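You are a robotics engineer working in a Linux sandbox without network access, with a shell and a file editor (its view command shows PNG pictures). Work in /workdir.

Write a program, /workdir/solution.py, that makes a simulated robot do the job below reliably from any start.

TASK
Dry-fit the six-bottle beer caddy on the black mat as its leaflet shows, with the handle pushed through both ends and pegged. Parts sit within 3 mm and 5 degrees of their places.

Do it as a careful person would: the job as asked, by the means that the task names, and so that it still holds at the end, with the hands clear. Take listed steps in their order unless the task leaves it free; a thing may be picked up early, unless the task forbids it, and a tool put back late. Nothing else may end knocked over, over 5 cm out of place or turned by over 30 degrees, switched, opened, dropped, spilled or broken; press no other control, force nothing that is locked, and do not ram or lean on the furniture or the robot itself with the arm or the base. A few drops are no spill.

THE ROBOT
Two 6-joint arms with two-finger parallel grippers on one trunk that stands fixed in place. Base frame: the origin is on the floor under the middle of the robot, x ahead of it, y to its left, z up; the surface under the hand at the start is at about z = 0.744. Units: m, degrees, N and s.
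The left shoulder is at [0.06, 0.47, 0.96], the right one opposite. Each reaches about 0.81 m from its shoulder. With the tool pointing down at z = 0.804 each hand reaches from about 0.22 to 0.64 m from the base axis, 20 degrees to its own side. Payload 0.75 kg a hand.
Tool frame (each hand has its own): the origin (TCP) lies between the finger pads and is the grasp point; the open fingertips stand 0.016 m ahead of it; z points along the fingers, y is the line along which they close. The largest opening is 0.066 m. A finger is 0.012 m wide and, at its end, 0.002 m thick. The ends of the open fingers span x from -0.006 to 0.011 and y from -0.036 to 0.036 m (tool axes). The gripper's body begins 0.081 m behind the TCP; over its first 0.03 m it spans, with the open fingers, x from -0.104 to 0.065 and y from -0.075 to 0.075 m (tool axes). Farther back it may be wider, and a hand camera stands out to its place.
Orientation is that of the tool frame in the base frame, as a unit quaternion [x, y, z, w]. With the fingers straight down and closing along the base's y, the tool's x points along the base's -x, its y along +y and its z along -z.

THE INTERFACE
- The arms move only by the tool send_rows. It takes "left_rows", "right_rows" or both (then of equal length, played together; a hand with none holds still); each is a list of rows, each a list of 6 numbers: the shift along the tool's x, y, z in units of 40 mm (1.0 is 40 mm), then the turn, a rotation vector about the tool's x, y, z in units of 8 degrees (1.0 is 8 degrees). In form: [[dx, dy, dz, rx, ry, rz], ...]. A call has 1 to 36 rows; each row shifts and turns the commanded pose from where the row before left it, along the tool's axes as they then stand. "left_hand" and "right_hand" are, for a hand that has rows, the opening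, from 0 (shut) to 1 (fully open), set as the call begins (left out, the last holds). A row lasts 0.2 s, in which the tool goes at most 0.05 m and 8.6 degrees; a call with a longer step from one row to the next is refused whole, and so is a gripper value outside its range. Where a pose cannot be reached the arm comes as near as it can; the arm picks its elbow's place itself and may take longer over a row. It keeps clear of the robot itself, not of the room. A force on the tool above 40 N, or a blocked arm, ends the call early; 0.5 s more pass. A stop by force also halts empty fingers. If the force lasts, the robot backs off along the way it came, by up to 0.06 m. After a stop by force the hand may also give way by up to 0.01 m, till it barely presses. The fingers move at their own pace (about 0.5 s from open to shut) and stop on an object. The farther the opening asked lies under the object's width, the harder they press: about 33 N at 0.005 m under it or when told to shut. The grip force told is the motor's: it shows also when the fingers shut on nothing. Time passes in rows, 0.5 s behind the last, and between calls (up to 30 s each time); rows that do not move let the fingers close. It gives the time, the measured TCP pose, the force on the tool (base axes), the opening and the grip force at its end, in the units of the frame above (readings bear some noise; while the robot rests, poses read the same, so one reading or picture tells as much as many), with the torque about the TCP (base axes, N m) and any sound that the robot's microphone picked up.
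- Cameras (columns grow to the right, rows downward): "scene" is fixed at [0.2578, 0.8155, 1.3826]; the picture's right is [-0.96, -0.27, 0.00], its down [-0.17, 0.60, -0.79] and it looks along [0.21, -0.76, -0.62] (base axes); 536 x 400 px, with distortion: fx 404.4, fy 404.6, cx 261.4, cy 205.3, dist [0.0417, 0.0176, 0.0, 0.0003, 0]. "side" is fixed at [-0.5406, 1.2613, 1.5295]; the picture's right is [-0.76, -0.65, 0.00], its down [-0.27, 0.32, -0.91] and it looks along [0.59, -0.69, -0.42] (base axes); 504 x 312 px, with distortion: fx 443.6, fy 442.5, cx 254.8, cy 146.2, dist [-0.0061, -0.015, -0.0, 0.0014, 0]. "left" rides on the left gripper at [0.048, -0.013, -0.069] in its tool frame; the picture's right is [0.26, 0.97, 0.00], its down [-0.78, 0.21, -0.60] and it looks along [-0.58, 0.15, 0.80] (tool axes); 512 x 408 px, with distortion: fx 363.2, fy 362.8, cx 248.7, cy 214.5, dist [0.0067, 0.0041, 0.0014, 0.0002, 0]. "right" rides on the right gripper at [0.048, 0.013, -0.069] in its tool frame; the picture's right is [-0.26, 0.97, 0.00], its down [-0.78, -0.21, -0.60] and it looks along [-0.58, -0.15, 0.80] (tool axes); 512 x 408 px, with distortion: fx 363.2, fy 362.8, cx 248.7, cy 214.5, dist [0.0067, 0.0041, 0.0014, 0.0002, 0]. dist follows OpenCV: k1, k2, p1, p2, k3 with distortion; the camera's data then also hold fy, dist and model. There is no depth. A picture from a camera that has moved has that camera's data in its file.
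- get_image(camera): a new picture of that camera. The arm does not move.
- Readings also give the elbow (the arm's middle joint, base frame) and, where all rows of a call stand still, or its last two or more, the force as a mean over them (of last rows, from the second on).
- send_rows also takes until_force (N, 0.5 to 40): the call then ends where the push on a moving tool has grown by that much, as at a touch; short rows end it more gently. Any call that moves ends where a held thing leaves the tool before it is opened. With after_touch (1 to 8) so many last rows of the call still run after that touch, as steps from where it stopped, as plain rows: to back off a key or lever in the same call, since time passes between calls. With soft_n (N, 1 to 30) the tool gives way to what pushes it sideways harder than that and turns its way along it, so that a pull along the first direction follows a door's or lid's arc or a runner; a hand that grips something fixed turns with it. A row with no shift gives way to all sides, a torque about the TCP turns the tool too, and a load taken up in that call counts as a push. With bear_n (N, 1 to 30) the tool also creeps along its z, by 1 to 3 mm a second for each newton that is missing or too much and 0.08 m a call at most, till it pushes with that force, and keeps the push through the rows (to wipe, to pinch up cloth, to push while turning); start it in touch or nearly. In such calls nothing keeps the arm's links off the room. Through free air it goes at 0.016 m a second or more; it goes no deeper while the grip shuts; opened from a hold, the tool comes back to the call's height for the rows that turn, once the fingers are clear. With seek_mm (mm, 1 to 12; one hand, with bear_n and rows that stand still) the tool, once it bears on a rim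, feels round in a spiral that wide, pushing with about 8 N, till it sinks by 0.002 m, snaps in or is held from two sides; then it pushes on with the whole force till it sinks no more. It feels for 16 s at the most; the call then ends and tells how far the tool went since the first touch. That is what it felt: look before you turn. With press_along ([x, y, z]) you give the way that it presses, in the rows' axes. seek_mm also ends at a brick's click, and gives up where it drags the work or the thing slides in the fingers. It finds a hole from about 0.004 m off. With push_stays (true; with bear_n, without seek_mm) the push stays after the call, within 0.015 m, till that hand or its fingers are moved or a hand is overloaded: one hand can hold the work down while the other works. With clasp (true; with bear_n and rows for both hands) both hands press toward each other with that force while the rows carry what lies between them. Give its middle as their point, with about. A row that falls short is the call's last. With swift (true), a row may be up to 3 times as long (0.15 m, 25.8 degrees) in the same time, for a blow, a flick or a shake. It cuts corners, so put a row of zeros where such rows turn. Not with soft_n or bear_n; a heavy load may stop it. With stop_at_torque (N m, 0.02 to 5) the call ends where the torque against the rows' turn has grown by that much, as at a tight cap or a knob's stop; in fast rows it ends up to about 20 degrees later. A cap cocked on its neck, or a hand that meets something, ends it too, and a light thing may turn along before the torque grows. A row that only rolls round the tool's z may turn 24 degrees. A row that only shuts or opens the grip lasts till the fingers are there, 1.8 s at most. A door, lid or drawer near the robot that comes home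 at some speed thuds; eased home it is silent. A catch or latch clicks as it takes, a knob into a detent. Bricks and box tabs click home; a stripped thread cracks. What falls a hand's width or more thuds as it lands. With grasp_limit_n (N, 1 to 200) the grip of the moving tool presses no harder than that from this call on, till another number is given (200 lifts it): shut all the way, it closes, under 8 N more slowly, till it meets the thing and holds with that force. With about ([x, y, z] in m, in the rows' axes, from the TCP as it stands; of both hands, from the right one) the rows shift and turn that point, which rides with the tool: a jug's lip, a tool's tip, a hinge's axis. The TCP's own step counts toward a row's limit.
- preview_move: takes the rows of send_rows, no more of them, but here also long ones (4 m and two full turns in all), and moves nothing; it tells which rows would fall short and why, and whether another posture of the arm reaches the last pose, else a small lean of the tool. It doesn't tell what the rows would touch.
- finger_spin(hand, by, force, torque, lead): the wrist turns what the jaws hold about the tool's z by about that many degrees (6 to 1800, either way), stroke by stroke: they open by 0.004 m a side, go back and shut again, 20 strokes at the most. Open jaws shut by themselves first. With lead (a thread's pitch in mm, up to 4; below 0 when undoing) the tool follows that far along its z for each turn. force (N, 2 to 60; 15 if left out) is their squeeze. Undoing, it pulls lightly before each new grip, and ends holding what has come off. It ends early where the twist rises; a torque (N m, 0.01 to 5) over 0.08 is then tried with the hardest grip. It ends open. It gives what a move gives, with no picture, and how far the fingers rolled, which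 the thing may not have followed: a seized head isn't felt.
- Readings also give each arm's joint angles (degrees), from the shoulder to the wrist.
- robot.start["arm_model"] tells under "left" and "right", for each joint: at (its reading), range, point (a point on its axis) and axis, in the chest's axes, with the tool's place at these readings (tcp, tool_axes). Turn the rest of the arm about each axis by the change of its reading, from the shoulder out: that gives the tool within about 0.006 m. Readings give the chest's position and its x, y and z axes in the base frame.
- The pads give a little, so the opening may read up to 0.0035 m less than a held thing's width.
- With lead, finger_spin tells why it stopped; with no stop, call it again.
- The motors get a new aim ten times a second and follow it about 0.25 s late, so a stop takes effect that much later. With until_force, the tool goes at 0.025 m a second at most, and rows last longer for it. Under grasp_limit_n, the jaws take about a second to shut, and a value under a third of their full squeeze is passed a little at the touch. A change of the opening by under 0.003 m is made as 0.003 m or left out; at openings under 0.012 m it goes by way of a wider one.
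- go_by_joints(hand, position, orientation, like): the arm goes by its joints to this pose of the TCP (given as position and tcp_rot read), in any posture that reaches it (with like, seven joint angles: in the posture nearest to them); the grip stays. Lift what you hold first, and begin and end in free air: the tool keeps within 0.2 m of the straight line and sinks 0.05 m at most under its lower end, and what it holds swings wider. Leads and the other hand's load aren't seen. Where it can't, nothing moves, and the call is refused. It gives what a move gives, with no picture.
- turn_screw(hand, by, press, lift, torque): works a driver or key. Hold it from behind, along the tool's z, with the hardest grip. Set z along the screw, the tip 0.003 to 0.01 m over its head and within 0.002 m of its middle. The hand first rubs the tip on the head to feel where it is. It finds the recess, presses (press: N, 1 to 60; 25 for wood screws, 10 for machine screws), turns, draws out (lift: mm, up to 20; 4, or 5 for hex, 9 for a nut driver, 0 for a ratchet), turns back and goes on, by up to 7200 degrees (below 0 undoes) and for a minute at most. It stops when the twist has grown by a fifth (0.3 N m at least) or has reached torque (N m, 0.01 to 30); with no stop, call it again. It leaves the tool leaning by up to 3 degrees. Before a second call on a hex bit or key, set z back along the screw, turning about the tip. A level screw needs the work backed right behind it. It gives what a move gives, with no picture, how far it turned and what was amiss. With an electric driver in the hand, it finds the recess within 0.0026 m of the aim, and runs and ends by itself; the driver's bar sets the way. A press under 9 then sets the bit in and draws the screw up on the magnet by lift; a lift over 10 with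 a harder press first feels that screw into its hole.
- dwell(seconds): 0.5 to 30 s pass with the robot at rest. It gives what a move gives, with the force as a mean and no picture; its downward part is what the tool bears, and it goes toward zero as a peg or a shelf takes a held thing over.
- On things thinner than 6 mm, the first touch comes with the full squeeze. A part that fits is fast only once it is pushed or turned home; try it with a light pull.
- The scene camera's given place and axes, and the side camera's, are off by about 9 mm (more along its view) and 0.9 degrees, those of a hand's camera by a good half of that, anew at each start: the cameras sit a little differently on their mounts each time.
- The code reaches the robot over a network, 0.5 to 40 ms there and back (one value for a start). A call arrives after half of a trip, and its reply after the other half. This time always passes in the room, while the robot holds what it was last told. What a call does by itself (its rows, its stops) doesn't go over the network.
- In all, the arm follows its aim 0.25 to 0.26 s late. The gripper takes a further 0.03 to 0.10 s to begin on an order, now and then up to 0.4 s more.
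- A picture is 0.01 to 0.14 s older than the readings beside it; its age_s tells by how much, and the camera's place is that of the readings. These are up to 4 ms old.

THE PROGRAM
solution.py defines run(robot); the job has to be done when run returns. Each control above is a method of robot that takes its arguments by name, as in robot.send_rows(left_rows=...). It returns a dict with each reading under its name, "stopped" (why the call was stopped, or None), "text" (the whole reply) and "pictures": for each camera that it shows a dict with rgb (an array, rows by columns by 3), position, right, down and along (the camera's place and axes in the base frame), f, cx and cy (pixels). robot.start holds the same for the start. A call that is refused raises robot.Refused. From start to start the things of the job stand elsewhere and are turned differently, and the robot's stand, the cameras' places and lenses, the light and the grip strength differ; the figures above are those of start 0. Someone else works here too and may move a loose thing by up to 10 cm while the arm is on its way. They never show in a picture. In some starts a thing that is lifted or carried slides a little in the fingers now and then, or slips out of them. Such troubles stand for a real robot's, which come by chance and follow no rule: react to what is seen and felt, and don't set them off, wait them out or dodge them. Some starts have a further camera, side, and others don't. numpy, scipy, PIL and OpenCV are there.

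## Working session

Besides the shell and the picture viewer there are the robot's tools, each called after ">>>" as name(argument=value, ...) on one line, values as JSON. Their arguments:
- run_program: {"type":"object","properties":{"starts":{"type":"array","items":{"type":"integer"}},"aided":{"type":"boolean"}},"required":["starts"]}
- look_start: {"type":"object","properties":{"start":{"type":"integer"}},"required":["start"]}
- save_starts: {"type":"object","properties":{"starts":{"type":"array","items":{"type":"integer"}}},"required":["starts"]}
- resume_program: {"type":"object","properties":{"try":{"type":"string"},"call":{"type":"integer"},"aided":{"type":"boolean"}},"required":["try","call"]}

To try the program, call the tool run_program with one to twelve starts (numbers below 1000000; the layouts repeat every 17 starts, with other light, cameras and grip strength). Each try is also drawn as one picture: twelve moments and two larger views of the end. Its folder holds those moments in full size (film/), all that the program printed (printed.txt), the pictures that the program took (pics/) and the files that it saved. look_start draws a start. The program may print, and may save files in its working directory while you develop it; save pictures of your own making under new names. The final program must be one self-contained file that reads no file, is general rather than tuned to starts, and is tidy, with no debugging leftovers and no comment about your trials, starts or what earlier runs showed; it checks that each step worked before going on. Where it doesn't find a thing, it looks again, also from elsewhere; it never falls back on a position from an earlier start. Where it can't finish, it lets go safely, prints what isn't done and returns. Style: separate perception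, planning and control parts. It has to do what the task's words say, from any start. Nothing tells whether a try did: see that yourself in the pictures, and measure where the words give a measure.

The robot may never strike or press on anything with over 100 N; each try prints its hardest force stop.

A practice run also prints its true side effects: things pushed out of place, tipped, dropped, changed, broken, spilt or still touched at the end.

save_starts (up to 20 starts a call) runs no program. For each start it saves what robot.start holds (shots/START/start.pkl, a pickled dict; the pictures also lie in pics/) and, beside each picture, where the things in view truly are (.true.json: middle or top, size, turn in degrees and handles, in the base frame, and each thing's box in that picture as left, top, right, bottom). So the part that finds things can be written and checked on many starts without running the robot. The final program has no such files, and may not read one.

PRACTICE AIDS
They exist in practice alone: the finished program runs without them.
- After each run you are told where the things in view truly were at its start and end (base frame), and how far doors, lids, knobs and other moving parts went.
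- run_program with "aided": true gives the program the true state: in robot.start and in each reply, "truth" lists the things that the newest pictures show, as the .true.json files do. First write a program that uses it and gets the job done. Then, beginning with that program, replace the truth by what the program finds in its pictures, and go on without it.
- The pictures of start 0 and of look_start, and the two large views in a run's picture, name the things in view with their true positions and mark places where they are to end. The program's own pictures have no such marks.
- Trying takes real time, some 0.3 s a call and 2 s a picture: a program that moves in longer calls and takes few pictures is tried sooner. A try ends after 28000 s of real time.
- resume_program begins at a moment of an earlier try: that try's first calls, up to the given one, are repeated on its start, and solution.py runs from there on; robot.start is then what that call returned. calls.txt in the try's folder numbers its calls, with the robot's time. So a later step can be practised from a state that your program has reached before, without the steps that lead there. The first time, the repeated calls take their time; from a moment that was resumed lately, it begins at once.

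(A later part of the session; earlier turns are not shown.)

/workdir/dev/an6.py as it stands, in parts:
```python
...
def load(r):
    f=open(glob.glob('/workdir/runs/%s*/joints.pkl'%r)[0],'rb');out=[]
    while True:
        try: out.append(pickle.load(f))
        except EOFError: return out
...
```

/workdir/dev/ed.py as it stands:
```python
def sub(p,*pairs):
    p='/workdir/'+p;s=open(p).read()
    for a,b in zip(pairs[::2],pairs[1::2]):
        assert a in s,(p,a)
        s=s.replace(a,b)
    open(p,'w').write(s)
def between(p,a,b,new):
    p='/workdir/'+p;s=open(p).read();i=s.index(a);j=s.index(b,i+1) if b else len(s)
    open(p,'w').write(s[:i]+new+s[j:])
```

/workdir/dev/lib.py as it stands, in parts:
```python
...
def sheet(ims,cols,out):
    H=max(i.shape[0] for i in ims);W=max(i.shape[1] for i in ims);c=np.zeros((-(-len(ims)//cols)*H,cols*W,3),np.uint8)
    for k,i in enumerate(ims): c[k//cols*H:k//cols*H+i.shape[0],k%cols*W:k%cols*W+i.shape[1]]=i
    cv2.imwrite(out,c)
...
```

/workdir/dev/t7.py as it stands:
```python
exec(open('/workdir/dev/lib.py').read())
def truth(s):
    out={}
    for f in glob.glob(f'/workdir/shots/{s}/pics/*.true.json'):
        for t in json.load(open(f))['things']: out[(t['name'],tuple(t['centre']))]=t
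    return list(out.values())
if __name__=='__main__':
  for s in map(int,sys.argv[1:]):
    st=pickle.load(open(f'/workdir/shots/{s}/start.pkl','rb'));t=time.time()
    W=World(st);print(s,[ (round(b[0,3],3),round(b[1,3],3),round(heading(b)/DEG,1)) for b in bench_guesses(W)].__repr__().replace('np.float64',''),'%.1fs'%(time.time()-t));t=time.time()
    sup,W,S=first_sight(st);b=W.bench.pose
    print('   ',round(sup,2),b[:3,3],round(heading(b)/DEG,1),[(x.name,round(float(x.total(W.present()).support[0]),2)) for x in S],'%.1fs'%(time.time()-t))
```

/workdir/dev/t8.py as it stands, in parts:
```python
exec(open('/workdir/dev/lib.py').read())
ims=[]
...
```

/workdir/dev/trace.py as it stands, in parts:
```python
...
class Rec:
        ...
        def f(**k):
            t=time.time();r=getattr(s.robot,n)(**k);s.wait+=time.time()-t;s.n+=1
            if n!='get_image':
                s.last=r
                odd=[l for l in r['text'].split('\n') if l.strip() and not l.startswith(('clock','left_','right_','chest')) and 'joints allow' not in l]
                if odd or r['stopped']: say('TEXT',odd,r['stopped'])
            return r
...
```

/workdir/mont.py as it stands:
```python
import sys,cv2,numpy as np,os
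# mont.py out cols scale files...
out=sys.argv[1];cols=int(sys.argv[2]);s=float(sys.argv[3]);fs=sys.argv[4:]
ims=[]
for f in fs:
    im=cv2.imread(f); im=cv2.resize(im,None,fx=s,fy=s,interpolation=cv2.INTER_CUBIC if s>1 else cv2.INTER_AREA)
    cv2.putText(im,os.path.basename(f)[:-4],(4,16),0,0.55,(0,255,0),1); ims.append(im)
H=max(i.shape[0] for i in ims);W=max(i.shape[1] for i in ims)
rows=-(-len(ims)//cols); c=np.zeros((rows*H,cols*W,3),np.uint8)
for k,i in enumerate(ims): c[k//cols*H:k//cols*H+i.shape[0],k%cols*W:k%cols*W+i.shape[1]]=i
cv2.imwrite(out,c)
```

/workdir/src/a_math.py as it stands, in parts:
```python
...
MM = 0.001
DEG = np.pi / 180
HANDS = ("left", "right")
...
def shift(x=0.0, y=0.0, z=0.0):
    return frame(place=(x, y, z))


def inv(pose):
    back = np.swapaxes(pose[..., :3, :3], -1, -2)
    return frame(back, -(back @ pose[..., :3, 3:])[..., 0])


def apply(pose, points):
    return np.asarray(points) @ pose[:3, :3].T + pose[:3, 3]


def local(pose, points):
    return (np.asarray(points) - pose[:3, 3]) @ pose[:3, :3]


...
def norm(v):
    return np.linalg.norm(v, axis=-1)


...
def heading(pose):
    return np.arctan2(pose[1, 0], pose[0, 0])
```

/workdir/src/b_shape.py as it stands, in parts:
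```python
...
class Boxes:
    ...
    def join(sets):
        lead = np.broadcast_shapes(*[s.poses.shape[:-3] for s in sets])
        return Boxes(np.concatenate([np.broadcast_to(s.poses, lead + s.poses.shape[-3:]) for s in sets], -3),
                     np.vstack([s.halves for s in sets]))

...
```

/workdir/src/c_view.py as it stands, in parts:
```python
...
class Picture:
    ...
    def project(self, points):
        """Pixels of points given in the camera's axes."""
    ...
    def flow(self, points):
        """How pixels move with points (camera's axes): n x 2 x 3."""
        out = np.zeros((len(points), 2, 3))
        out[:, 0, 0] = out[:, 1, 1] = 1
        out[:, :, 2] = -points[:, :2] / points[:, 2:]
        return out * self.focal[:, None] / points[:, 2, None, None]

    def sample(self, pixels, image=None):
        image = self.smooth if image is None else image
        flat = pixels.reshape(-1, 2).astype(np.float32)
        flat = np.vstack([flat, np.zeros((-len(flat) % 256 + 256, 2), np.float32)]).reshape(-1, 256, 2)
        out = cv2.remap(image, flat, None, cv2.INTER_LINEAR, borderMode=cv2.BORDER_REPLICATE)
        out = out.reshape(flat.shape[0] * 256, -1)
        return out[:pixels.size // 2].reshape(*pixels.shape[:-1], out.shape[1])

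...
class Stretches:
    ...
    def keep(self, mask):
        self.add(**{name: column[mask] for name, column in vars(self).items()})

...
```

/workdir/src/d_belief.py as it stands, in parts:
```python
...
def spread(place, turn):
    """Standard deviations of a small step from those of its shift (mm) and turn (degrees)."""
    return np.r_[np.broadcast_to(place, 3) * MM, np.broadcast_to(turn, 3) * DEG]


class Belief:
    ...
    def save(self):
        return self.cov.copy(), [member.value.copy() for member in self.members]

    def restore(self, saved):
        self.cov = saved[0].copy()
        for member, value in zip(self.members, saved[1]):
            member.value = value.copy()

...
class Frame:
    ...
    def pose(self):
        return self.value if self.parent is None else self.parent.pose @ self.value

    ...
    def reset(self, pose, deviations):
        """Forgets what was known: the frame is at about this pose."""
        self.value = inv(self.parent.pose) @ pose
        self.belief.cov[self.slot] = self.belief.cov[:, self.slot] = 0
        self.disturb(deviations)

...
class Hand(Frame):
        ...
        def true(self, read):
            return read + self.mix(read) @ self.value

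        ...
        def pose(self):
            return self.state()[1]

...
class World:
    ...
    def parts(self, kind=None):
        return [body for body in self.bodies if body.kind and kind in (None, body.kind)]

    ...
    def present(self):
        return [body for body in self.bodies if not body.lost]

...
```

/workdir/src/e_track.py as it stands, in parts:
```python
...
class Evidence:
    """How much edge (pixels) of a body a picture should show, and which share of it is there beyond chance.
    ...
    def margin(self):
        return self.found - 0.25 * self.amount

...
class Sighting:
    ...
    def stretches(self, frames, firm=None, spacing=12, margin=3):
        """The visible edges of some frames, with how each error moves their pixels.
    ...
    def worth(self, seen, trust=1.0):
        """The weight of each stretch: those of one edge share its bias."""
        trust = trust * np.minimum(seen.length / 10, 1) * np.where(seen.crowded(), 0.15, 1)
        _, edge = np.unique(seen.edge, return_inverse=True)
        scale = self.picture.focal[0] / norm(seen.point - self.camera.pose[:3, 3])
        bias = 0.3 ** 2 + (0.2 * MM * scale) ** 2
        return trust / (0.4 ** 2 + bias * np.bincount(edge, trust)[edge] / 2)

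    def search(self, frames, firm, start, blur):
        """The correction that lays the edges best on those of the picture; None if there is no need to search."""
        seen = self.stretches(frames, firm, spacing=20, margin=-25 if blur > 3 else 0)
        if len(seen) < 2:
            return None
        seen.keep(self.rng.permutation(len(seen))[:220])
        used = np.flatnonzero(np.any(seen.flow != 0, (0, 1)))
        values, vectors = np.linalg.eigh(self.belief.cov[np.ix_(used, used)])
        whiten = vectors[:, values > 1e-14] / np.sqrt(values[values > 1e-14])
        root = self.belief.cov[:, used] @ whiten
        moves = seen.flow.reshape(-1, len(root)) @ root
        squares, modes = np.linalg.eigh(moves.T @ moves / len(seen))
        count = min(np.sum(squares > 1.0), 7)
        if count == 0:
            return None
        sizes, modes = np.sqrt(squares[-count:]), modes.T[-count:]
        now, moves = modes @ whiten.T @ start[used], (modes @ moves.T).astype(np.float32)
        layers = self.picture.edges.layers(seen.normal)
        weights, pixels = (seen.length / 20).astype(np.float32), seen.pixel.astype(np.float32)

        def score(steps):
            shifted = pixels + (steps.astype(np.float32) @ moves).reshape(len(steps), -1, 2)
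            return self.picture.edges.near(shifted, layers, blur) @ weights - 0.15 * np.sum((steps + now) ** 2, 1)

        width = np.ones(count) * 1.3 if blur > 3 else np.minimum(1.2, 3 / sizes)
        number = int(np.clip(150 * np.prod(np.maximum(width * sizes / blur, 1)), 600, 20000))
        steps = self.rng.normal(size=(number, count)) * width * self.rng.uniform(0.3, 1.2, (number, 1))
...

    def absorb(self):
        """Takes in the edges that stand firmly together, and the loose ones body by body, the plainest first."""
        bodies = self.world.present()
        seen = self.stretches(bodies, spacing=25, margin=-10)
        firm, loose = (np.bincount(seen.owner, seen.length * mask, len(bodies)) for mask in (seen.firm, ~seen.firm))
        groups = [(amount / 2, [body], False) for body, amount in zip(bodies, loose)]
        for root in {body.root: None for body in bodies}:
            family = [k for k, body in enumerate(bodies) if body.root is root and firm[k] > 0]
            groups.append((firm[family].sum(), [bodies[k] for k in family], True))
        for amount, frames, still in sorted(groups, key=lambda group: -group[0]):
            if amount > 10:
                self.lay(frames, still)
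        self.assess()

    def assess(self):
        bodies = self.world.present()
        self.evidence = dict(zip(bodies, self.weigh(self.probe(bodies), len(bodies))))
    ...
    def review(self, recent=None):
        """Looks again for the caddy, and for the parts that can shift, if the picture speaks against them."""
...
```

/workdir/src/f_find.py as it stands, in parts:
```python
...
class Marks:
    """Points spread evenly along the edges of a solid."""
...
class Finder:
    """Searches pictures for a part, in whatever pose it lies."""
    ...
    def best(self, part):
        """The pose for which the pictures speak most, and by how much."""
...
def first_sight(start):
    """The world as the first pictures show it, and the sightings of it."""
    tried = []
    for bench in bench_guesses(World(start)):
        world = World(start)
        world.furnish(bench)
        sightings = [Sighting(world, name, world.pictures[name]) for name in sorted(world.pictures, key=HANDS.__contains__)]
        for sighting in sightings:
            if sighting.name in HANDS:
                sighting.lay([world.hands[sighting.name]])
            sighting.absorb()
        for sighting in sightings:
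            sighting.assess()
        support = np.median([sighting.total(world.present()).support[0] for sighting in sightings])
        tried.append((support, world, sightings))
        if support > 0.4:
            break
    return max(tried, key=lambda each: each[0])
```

View /workdir/v/a.jpg

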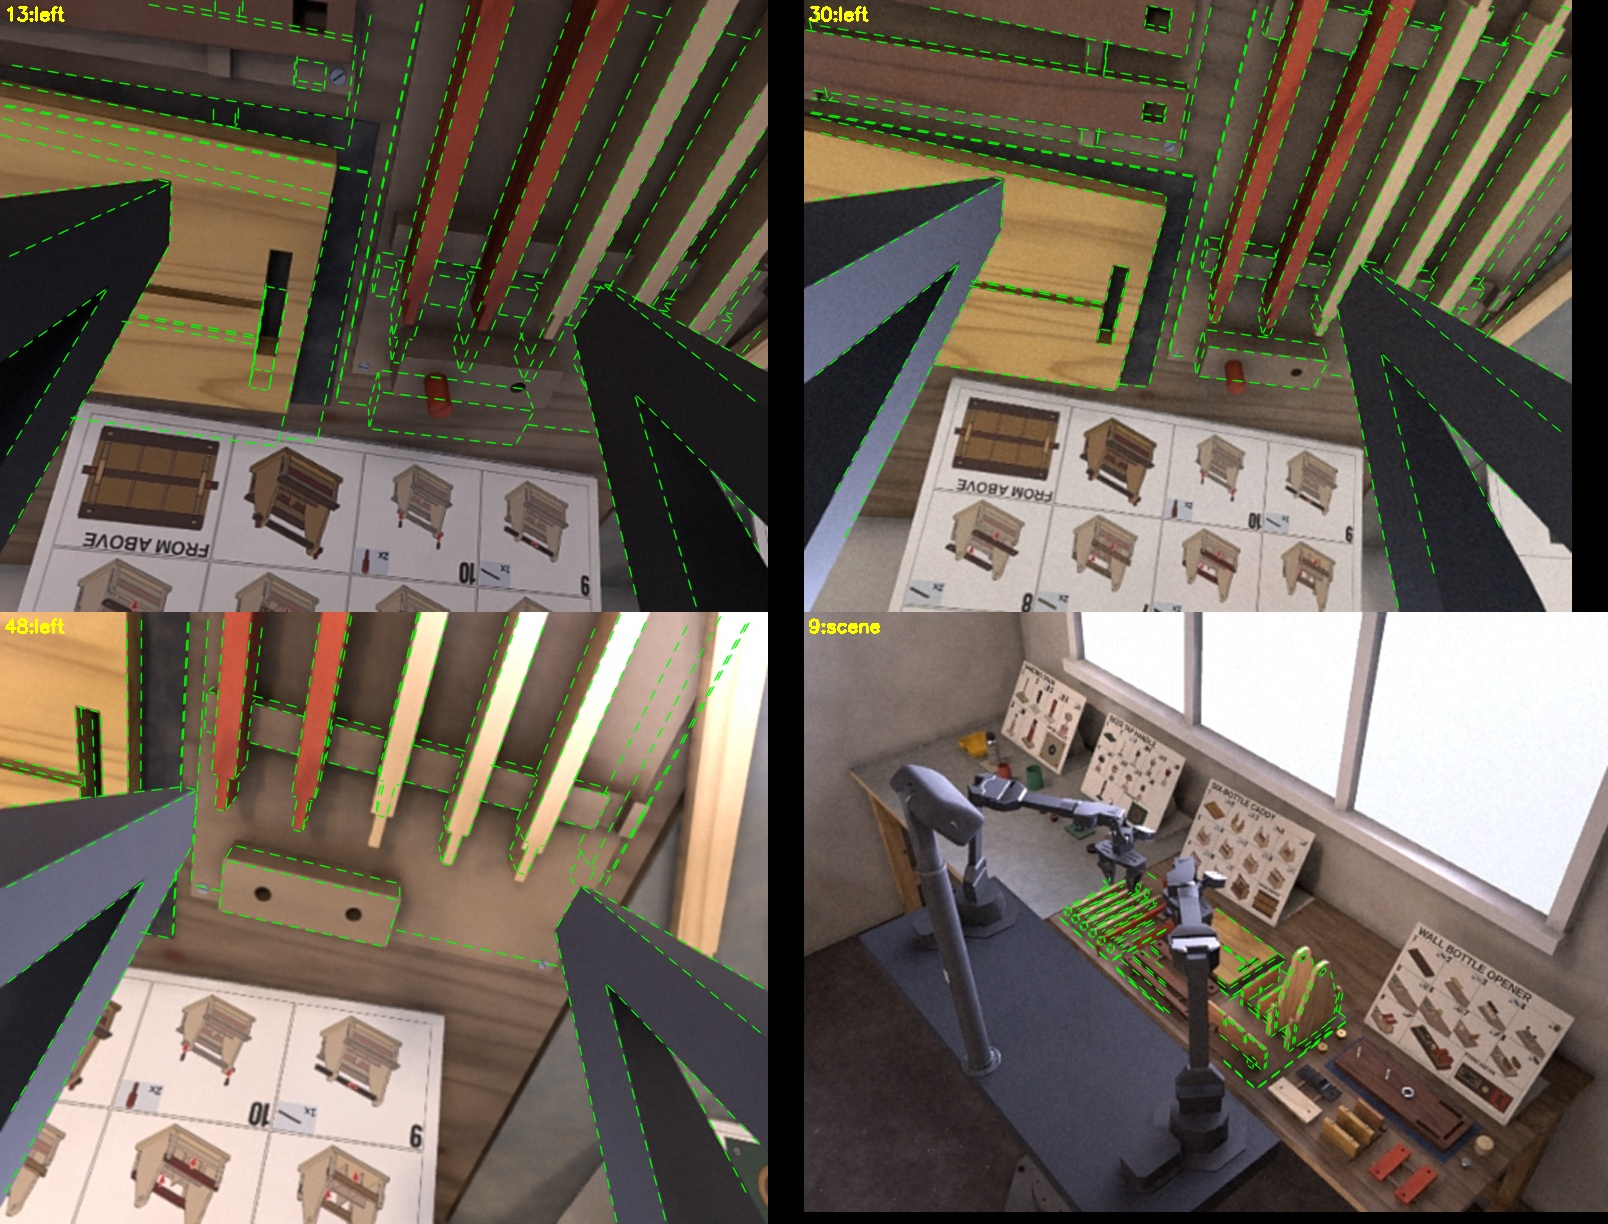

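```bash
cd /workdir; python3 - <<'E'
exec(open('/workdir/dev/ed.py').read())
sub('src/e_track.py',
'''        bias = 0.3 ** 2 + (0.2 * MM * scale) ** 2
''','''        bias = (0.3 if self.name in HANDS else 1.5) ** 2 + (0.2 * MM * scale) ** 2
''',
'''        seen = self.stretches(frames, firm, spacing=20, margin=-25 if blur > 3 else 0)
        if len(seen) < 2:
            return None
        seen.keep(self.rng.permutation(len(seen))[:220])
''','''        seen = self.stretches(frames, None if firm else firm, spacing=20, margin=-25 if blur > 3 else 0)
        seen.keep(self.rng.permutation(len(seen))[:260])
        leading = seen.firm | (not firm)
        if leading.sum() < 2:
            return None
''',
'''        moves = seen.flow.reshape(-1, len(root)) @ root
        squares, modes = np.linalg.eigh(moves.T @ moves / len(seen))
''','''        moves, across = seen.flow.reshape(-1, len(root)) @ root, seen.rows[leading] @ root
        squares, modes = np.linalg.eigh(2 * across.T @ across / len(across))
''',
'''weights, pixels = (seen.length / 20).astype(np.float32)''','''weights, pixels = (seen.length / np.where(leading, 20, 30)).astype(np.float32)''',
'''    def absorb(self):
        """Takes in the edges that stand firmly together, and the loose ones body by body, the plainest first."""
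''','''    def absorb(self):
        """Takes the picture in. While it matches poorly, other ways to lay the edges are tried."""
        saved, tries = self.belief.save(), []
        for _ in range(3):
            self.belief.restore(saved)
            self.lay_all()
            total = self.total(self.evidence)
            tries.append((total.margin[0], self.belief.save()))
            if total.support[0] > (0.4 if self.name in HANDS else 0.3):
                return
        self.belief.restore(max(tries, key=lambda each: each[0])[1])
        self.assess()

    def lay_all(self):
        """Lays the edges that stand firmly together, and the loose ones body by body, the plainest first."""
''',
'''family = [k for k, body in enumerate(bodies) if body.root is root and firm[k] > 0]
            groups.append((firm[family].sum(), [bodies[k] for k in family], True))''',
'''family = [k for k, body in enumerate(bodies) if (body.root is root and firm[k] > 0) or body.parent is root]
            groups.append((firm[family].sum(), [bodies[k] for k in family], True))''')
sub('src/f_find.py',"support = np.median([sighting.total(world.present()).support[0] for sighting in sightings])","support = min(sighting.total(world.present()).support[0] for sighting in sightings if sighting.name in HANDS)")
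E
sed -i 's/^    W=World(st);print(s,.*$//' dev/t7.py; sed -i "s/print('   ',round(sup,2)/print(s,round(sup,2)/" dev/t7.py
export OMP_NUM_THREADS=1 OPENBLAS_NUM_THREADS=1; (python3 dev/t7.py $(seq 0 16) > v/a.txt &  python3 dev/t7.py $(seq 17 33) 43 45 48 > v/b.txt; wait); cat v/a.txt v/b.txt | tr -d "()'"
```

```text
0 0.56 [ 0.555 -0.003  0.738] 0.1 [scene, 0.37, side, 0.26, right, 0.64, left, 0.56] 2.8s
1 0.57 [ 0.556 -0.005  0.739] 0.1 [scene, 0.36, side, 0.42, right, 0.61, left, 0.57] 2.8s
2 0.61 [ 0.553 -0.002  0.739] -0.4 [scene, 0.41, side, 0.44, right, 0.61, left, 0.64] 2.6s
3 0.57 [ 0.55  -0.001  0.741] -0.1 [scene, 0.35, side, 0.38, right, 0.57, left, 0.6] 2.7s
4 0.59 [ 0.556 -0.006  0.741] -0.3 [scene, 0.43, side, 0.36, right, 0.59, left, 0.64] 2.9s
5 0.58 [ 0.557 -0.009  0.742] -0.6 [scene, 0.39, side, 0.4, right, 0.59, left, 0.58] 2.8s
6 0.58 [ 0.555 -0.004  0.74 ] -0.1 [scene, 0.33, side, 0.34, right, 0.58, left, 0.59] 2.7s
7 0.62 [ 0.552 -0.003  0.741] -0.3 [scene, 0.39, side, 0.33, right, 0.62, left, 0.62] 2.8s
8 0.51 [ 0.553 -0.007  0.74 ] 0.0 [scene, 0.39, side, 0.38, right, 0.54, left, 0.51] 2.9s
9 0.54 [ 0.552 -0.01   0.74 ] 0.2 [scene, 0.16, side, 0.29, right, 0.61, left, 0.54] 3.6s
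10 0.62 [ 0.556 -0.004  0.74 ] -0.2 [scene, 0.36, side, 0.41, right, 0.62, left, 0.63] 2.7s
11 0.61 [ 0.559 -0.1    0.74 ] 0.2 [scene, 0.37, side, 0.34, right, 0.61, left, 0.62] 2.7s
12 0.55 [ 0.553 -0.004  0.739] 0.2 [scene, 0.34, side, 0.33, right, 0.55, left, 0.56] 2.9s
13 0.48 [0.551 0.001 0.738] 0.1 [scene, 0.3, side, 0.3, right, 0.53, left, 0.48] 2.7s
14 0.46 [0.554 0.102 0.741] 0.5 [scene, 0.4, side, 0.32, right, 0.6, left, 0.46] 2.6s
15 0.57 [ 0.554 -0.001  0.74 ] 0.2 [scene, 0.3, side, 0.34, right, 0.6, left, 0.57] 2.8s
16 0.58 [ 0.549 -0.007  0.738] -0.0 [scene, 0.38, side, 0.34, right, 0.61, left, 0.58] 2.8s
17 0.58 [ 0.557 -0.005  0.739] 0.3 [scene, 0.34, side, 0.37, right, 0.6, left, 0.58] 2.7s
18 0.58 [ 0.558 -0.001  0.74 ] 0.2 [scene, 0.46, side, 0.37, right, 0.6, left, 0.58] 2.8s
19 0.61 [0.556 0.001 0.739] 0.5 [scene, 0.36, side, 0.4, right, 0.64, left, 0.61] 2.5s
20 0.56 [ 0.558 -0.003  0.74 ] 0.4 [scene, 0.28, side, 0.35, right, 0.56, left, 0.58] 3.0s
21 0.55 [0.553 0.    0.74 ] 0.0 [scene, 0.41, side, 0.35, right, 0.55, left, 0.61] 2.8s
22 0.61 [ 0.555 -0.005  0.741] 0.0 [scene, 0.39, side, 0.44, right, 0.61, left, 0.61] 2.8s
23 0.53 [ 0.555 -0.003  0.739] -0.1 [scene, 0.38, side, 0.42, right, 0.61, left, 0.53] 2.8s
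24 0.6 [ 0.552 -0.006  0.74 ] -0.1 [scene, 0.39, side, 0.36, right, 0.6, left, 0.67] 2.6s
25 0.57 [0.561 0.001 0.739] -0.2 [scene, 0.39, side, 0.41, right, 0.57, left, 0.63] 3.0s
26 0.52 [ 0.557 -0.007  0.739] -0.0 [scene, 0.3, side, 0.39, right, 0.52, left, 0.54] 3.1s
27 0.62 [ 0.555 -0.003  0.739] -0.3 [scene, 0.28, side, 0.39, right, 0.62, left, 0.62] 3.0s
28 0.6 [ 0.553 -0.109  0.74 ] -0.4 [scene, 0.37, side, 0.33, right, 0.62, left, 0.6] 2.6s
29 0.58 [ 0.552 -0.003  0.74 ] -0.1 [scene, 0.28, side, 0.34, right, 0.61, left, 0.58] 3.3s
30 0.57 [0.551 0.002 0.74 ] 0.2 [scene, 0.3, side, 0.41, right, 0.59, left, 0.57] 2.7s
31 0.59 [0.553 0.098 0.74 ] 0.0 [scene, 0.36, side, 0.35, right, 0.62, left, 0.59] 2.5s
32 0.56 [0.552 0.001 0.74 ] 0.1 [scene, 0.43, side, 0.33, right, 0.56, left, 0.57] 2.7s
33 0.6 [ 0.549 -0.007  0.739] -0.1 [scene, 0.4, side, 0.42, right, 0.6, left, 0.64] 2.7s
43 0.53 [ 0.558 -0.008  0.74 ] -0.1 [scene, 0.45, side, 0.39, right, 0.59, left, 0.53] 2.8s
45 0.62 [ 0.553 -0.107  0.74 ] -0.2 [scene, 0.39, side, 0.37, right, 0.62, left, 0.66] 2.6s
48 0.47 [0.553 0.099 0.741] 0.3 [scene, 0.26, side, 0.32, right, 0.61, left, 0.47] 2.9s
```

```bash
cd /workdir; cat > dev/t9.py <<'E'
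exec(open('/workdir/dev/t7.py').read().split("if __name__")[0])
ims=[]
for s in map(int,sys.argv[1:]):
    st=pickle.load(open(f'/workdir/shots/{s}/start.pkl','rb'));T=truth(s)
    sup,W,S=first_sight(st);B=shift(.552,-.002+{11:-.1,14:.1}.get(s%17,0),.74);fix=B@inv(W.bench.pose)
    for x in S:
        if x.name in HANDS: x.review()
    line=[]
    for p in W.parts():
        if p.lost: continue
        e=sum((x.evidence[p] for x in S if x.name in HANDS),Evidence());f=sum((x.evidence[p] for x in S if x.name not in HANDS),Evidence())
        c=apply(fix@p.pose,p.shape.middle);d=min([norm(c-t['centre']) for t in T if t['name'].endswith(p.kind.name)],default=0)
        if e.support[0]<0.4 or d>0.004: line.append('%s %d/%.2f fx %.2f err %.0f'%(p.kind.name,e.amount[0],e.support[0],f.support[0],d*1000))
        if d>0.015: p.lost=True
    print(s,'|'.join(line))
    for p in sorted([p for p in W.parts() if p.lost],key=lambda p:-p.shape.radius):
        t=time.time();F=Finder(W,S);t1=time.time();pose,sc=F.best(p)
        c=apply(fix@pose,p.shape.middle);tt=min([t for t in T if t['name'].endswith(p.kind.name)],key=lambda t:norm(c-t['centre']))
        per=[round(cl.score(Marks(p.shape.edges,p.shape.soft,130),pose[None],1.5,p.kind.red)[0]) for cl in F.clues]
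        print('    ',p.kind.name,'score %.0f'%sc,per,'err',((c-tt['centre'])*1000).round(0),'tilt %.0f/%.0f yaw %.0f/%.0f'%(np.arccos(abs(pose[2,2]))/DEG,tt['tilt'],heading(pose)/DEG,tt['yaw']),'%.1f+%.1fs'%(t1-t,time.time()-t1))
        p.reset(pose,spread(2,2));p.lost=False
E
export OMP_NUM_THREADS=1 OPENBLAS_NUM_THREADS=1; (python3 dev/t9.py $(seq 0 8) > v/a.txt 2>&1 &  python3 dev/t9.py $(seq 9 16) > v/b.txt 2>&1; wait); cat v/a.txt v/b.txt
```

```text
0 handle 0/0.00 fx 0.25 err 0
     peg score 138 [51, 9, 0, 78] err [1. 1. 0.] tilt 1/0 yaw -14/-92 0.7+0.9s
     peg score 83 [3, -1, 0, 82] err [ 1. -0. -0.] tilt 3/0 yaw -69/101 0.8+0.9s
1 pale slat 816/0.05 fx -0.14 err 42|handle 0/0.00 fx 0.25 err 0
     pale slat score 205 [63, 81, 0, 65] err [ 8. 12.  7.] tilt 49/0 yaw 87/-90 0.7+1.6s
     peg score 161 [47, 28, 0, 87] err [ 0.  1. -1.] tilt 1/0 yaw -40/124 0.7+0.8s
     peg score 81 [66, 16, 0, 0] err [1. 2. 0.] tilt 1/0 yaw 9/-61 0.7+0.8s
2 handle 0/0.00 fx 0.36 err 0
     peg score 119 [34, 12, 0, 77] err [-0.  3. -2.] tilt 3/0 yaw 115/120 0.7+0.8s
     peg score 75 [16, 14, 0, 46] err [0. 0. 0.] tilt 1/0 yaw -51/-28 0.7+0.8s
3 handle 230/0.11 fx 0.16 err 0
     peg score 110 [22, 31, 0, 58] err [1. 1. 1.] tilt 3/0 yaw -58/-161 0.7+0.8s
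     peg score 107 [21, 31, 0, 56] err [ 2.  0. -1.] tilt 6/0 yaw -59/27 0.7+0.8s
4 
     peg score 132 [27, 29, 0, 76] err [ 0.  1. -2.] tilt 6/3 yaw -32/-176 0.7+0.9s
     peg score 91 [17, 7, 0, 68] err [ 1.  1. -1.] tilt 2/0 yaw 28/119 0.8+0.9s
5 end panel 0/0.00 fx 0.45 err 1|red slat 571/0.54 fx 0.40 err 7|pale slat 618/0.65 fx 0.33 err 12|pale slat 566/-0.04 fx -0.09 err 43|handle 0/0.00 fx 0.10 err 0
     pale slat score 192 [83, 21, 0, 88] err [9. 1. 5.] tilt 44/0 yaw -89/-91 0.7+1.5s
     peg score 160 [18, 31, 0, 111] err [ 1.  1. -0.] tilt 2/0 yaw -41/-54 0.7+0.7s
     peg score 48 [24, 24, 0, 0] err [2. 5. 1.] tilt 18/0 yaw 138/-36 0.7+0.7s
6 pale slat 497/-0.03 fx -0.04 err 41
     pale slat score 128 [126, 3, 0, 0] err [-3.  4.  3.] tilt 1/0 yaw 172/172 0.7+1.4s
     peg score 126 [9, 17, 0, 100] err [ 2.  1. -2.] tilt 4/2 yaw -30/-151 0.7+0.8s
     peg score 103 [21, 24, 0, 58] err [ 1.  2. -1.] tilt 4/0 yaw 98/103 0.7+0.7s
7 handle 0/0.00 fx 0.04 err 0
     peg score 129 [49, 17, 0, 65] err [-1.  1.  1.] tilt 0/0 yaw -152/-172 0.7+0.7s
     peg score 130 [52, 0, 0, 77] err [ 1.  1. -1.] tilt 0/0 yaw -65/-61 0.7+0.7s
8 pale slat 93/0.40 fx 0.40 err 3|handle 0/0.00 fx 0.38 err 0
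     peg score 119 [64, 55, 0, 0] err [ 0.  2. -0.] tilt 1/0 yaw -160/114 0.7+0.7s
     peg score 111 [12, -3, 0, 103] err [-1. -1.  0.] tilt 23/28 yaw -17/-91 0.7+0.7s
9 end panel 116/0.31 fx 0.31 err 1|red slat 752/-0.03 fx -0.04 err 41
     red slat score 506 [14, 65, 0, 427] err [-2.  1.  0.] tilt 25/24 yaw -0/180 0.7+1.6s
     peg score 142 [-28, 14, 0, 157] err [-2.  2.  0.] tilt 1/0 yaw 45/-52 0.7+0.8s
     peg score 75 [0, 11, 0, 64] err [ 1.  2. -3.] tilt 2/3 yaw -142/129 0.8+0.8s
10 handle 0/0.00 fx 0.28 err 0
     peg score 128 [46, 17, 0, 65] err [ 0. -0. -0.] tilt 6/0 yaw -153/-126 0.7+0.8s
     peg score 44 [44, 1, 0, 0] err [-1.  2. -2.] tilt 5/0 yaw -100/19 0.7+0.8s
11 pale slat 250/0.66 fx 0.35 err 5|handle 0/0.00 fx 0.36 err 0
     peg score 112 [23, 19, 0, 70] err [-1. -0. -0.] tilt 3/0 yaw -68/-99 0.7+0.8s
     peg score 101 [20, 4, 0, 77] err [-2. -1.  2.] tilt 28/28 yaw -12/-130 0.7+0.8s
12 red slat 679/0.72 fx 0.33 err 5|handle 0/0.00 fx 0.27 err 0
     peg score 166 [45, 30, 0, 91] err [-1.  1. -0.] tilt 2/0 yaw -43/56 0.7+0.9s
     peg score 123 [36, 31, 0, 56] err [ 0.  0. -1.] tilt 3/0 yaw -52/89 0.7+0.8s
13 floor 2670/0.61 fx 0.37 err 5|end panel 10/0.08 fx 0.24 err 1|red slat 670/0.73 fx 0.41 err 4|pale slat 134/0.08 fx -0.02 err 43|top rail 1045/0.62 fx 0.21 err 4|handle 0/0.00 fx 0.19 err 0
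     pale slat score 183 [111, 69, 0, 4] err [3. 3. 1.] tilt 80/93 yaw 163/-17 0.7+1.4s
     peg score 82 [34, 48, 0, 0] err [5. 1. 1.] tilt 10/0 yaw -146/-52 0.7+0.8s
     peg score 74 [-2, -6, 0, 84] err [ 1.  3. 18.] tilt 25/0 yaw 22/-90 0.7+0.8s
14 end panel 148/0.39 fx 0.42 err 1|end panel 0/0.00 fx 0.44 err 0|red slat 374/0.56 fx 0.32 err 6|pale slat 545/-0.04 fx 0.06 err 44
     pale slat score 278 [100, 18, 162, 0] err [-169. -466.   -8.] tilt 0/0 yaw 90/0 0.7+1.4s
     peg score 55 [24, 31, 0, 0] err [-1.  2.  0.] tilt 1/0 yaw -119/52 0.7+0.7s
     peg score 5 [9, 0, 0, 0] err [ -85. -367.  -47.] tilt 76/0 yaw 150/-37 0.7+0.7s
15 pale slat 545/-0.04 fx -0.01 err 43|handle 0/0.00 fx 0.30 err 0
     pale slat score 162 [9, 24, 0, 129] err [0. 1. 1.] tilt 90/93 yaw 17/17 0.7+1.3s
     peg score 98 [0, 35, 0, 63] err [-1.  0.  0.] tilt 1/0 yaw -46/9 0.7+0.7s
     peg score 32 [15, 17, 0, 0] err [3. 3. 0.] tilt 14/0 yaw -8/-91 0.7+0.7s
16 
     peg score 157 [51, 27, 0, 79] err [ 1.  1. -1.] tilt 3/0 yaw -35/0 0.7+0.8s
     peg score 132 [53, 15, 0, 64] err [ 1.  1. -1.] tilt 2/0 yaw -44/96 0.7+0.7s
```

>>> look_start(start=13)

```text
clock: 0.0
left_position: [0.3915, 0.142, 0.954]
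left_tcp_rot: [0.002, 1.0, 0.007, -0.006]
left_contact_force: [-0.3, 0.1, 0.0]
left_moment: [-0.05, -0.04, 0.0]
left_gripper_width: 0.0659
left_grip_force: 0.0
left_joint angles: [44.7, 23.8, 0.0, 77.1, 0.0, 80.2, 44.5]
left_elbow: [0.1851, 0.3459, 1.2099]
right_position: [0.3861, -0.156, 0.9762]
right_tcp_rot: [-0.003, 1.0, -0.006, -0.006]
right_contact_force: [-0.2, -0.3, 0.1]
right_moment: [-0.03, 0.03, 0.0]
right_gripper_width: 0.0659
right_grip_force: 0.0
right_joint angles: [43.9, 20.2, 0.0, 78.4, 0.0, 82.4, 43.6]
right_elbow: [0.175, -0.3589, 1.221]
chest position: [-0.0, 0.0002, 0.9601]
chest axes: [[1.0, 0.0, 0.0], [0.0, 1.0, 0.0], [0.0, 0.0, 1.0]]
pictures: runs/016_start13/pics/000_scene.png, runs/016_start13/pics/000_right.png, runs/016_start13/pics/000_left.png, runs/016_start13/pics/000_side.png
```

```bash
cd /workdir; ls runs/014_start2 runs/014_start2/film; ls; cat runs/014_start2/printed.txt | tail
```

```text
runs/014_start2:
calls.txt
ck
film
film.png
joints.pkl
log.txt
ov
pics
printed.txt
solution.py

runs/014_start2/film:
00_548s.png
01_577s.png
02_608s.png
03_640s.png
04_675s.png
05_712s.png
06_712s.png
07_750s.png
08_791s.png
09_833s.png
10_880s.png
11_885s.png
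build.py
dev
grid.py
mont.py
pics
runs
shots
solution.py
src
src_bak_ctx5
start0
up.py
v
calls 508 wait 138 total 178
```

```bash
cd /workdir; python3 mont.py v/a.png 2 1.5 runs/016_start13/pics/000_{scene,side,left,right}.png; grep -ri "place" runs/016_start13/pics/*.json | head -3; python3 -c "
import json;d=json.load(open('shots/13/pics/000_scene.true.json'));print([k for k in d]);print([ (t['name'],t['centre'],t['yaw'],[k for k in t if k not in ('name','centre','size','yaw','tilt','foot_top_z','box')]) for t in d['things']])"
```

```text
['time_s', 'things']
[('caddy floor', [0.547, -0.004, 0.751], -94.0, []), ('end panel', [0.505, -0.332, 0.874], 0.0, []), ('pale slat', [0.539, 0.438, 0.748], -17.0, []), ('red slat', [0.417, 0.227, 0.763], 0.0, []), ('pale slat', [0.419, 0.311, 0.763], 0.0, []), ('top rail', [0.35, -0.002, 0.757], -90.0, []), ('short divider', [0.505, -0.207, 0.781], 0.0, []), ('handle peg', [0.58, 0.33, 0.77], -52.0, []), ('end panel', [0.505, -0.396, 0.874], 0.0, []), ('pale slat', [0.419, 0.353, 0.763], 0.0, []), ('red slat', [0.419, 0.185, 0.763], 0.0, []), ('pale slat', [0.419, 0.269, 0.763], 0.0, []), ('top rail', [0.402, 0.003, 0.757], -88.0, []), ('short divider', [0.505, -0.267, 0.781], 0.0, []), ('handle peg', [0.59, 0.212, 0.772], -90.0, []), ('long divider', [0.335, -0.293, 0.786], -90.0, [])]
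```

View /workdir/v/a.png

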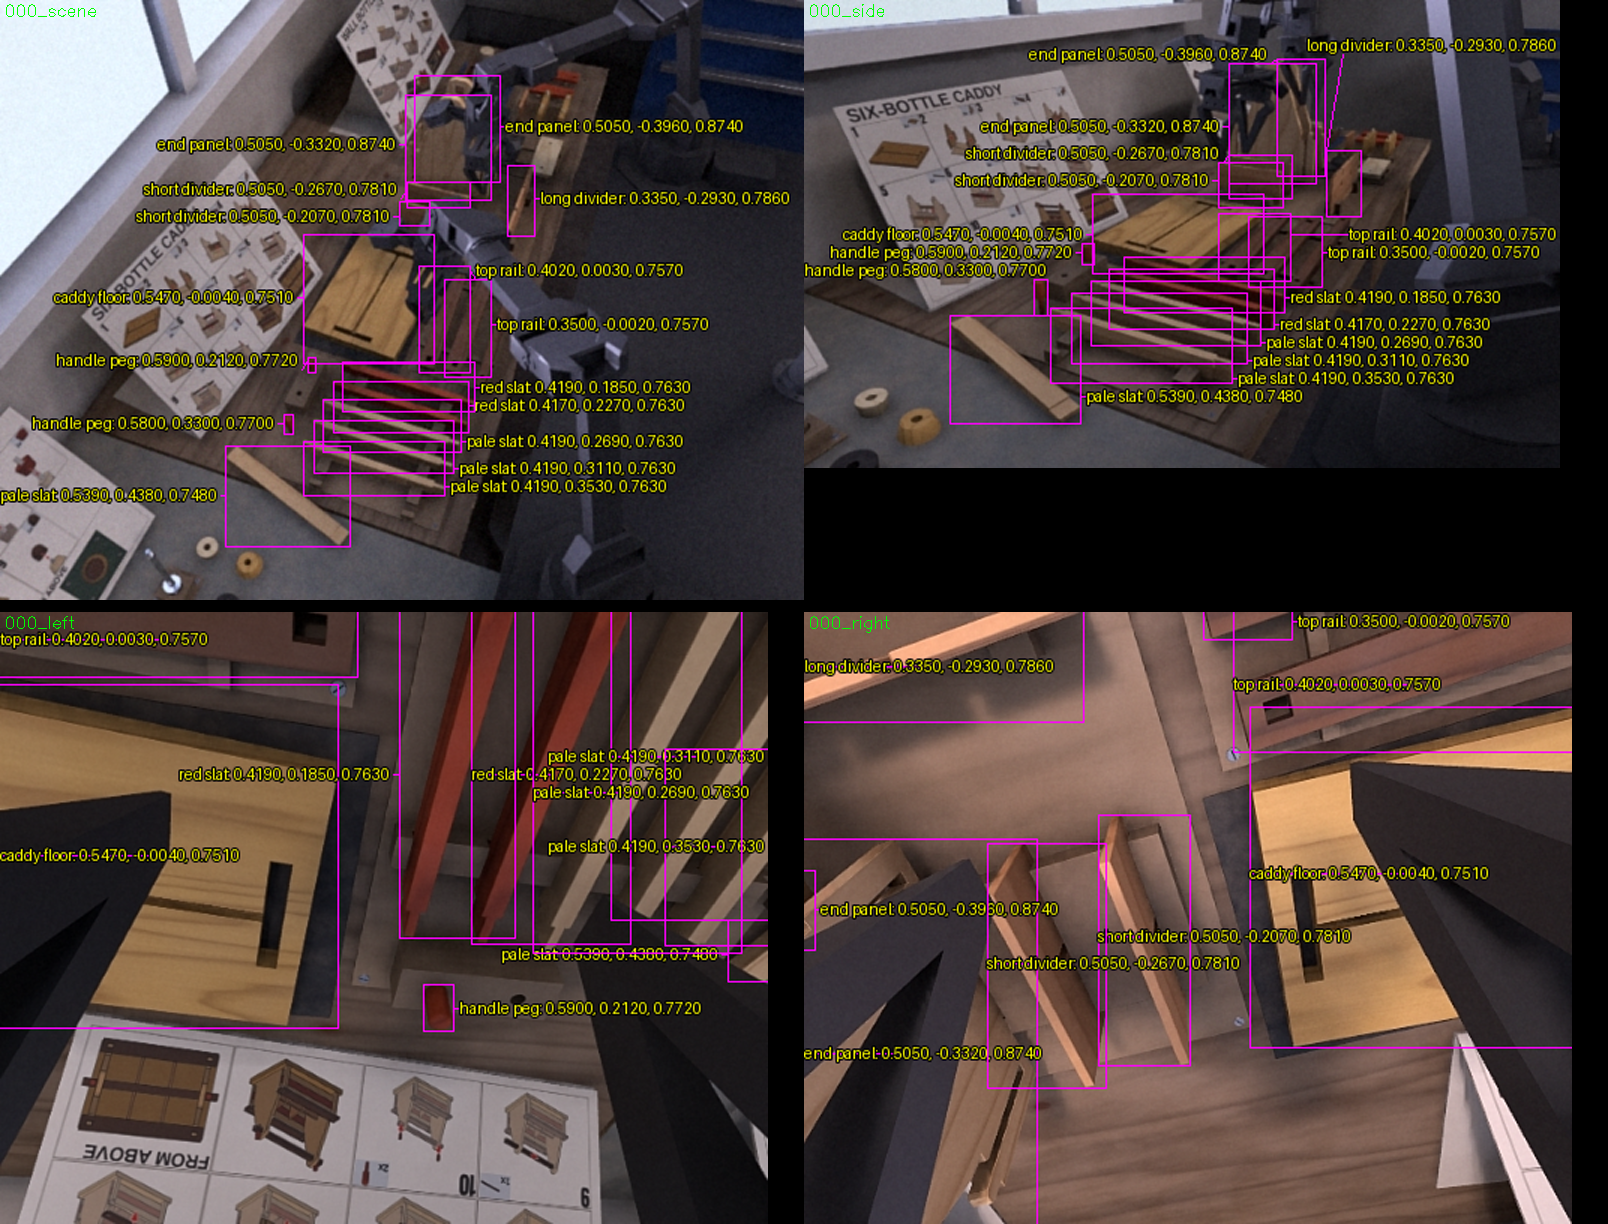

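```bash
cd /workdir; cat > dev/t10.py <<'E'
exec(open('/workdir/dev/lib.py').read())
ims=[]
for s in (48,0,2,7,24,45):
    st=pickle.load(open(f'/workdir/shots/{s}/start.pkl','rb'));sup,W,S=first_sight(st);x=[x for x in S if x.name=='left'][0]
    xs,ys=np.meshgrid(np.arange(15,75,.2),np.arange(180,305,.2),indexing='ij');P=np.dstack([xs,ys,0*xs+25])*MM
    rack=W.bodies[0].pose;im=x.picture.sample(x.picture.project(local(W.bench.pose@x.eye,apply(rack,P))))[...,::-1]
    im=np.clip(im*130/im.mean(),0,255).astype(np.uint8).copy()
    for v in range(20,75,10): cv2.line(im,(0,(v-15)*5),(625,(v-15)*5),(0,255,0),1);cv2.putText(im,str(v),(0,(v-15)*5),0,.4,(0,255,255))
    for v in range(190,305,10): cv2.line(im,((v-180)*5,0),((v-180)*5,300),(0,255,0),1);cv2.putText(im,str(v),((v-180)*5,10),0,.4,(0,255,255))
    ims.append(im)
sheet(ims,2,'/workdir/v/a.jpg')
E
python3 dev/t10.py
```

```text
(no output)
```

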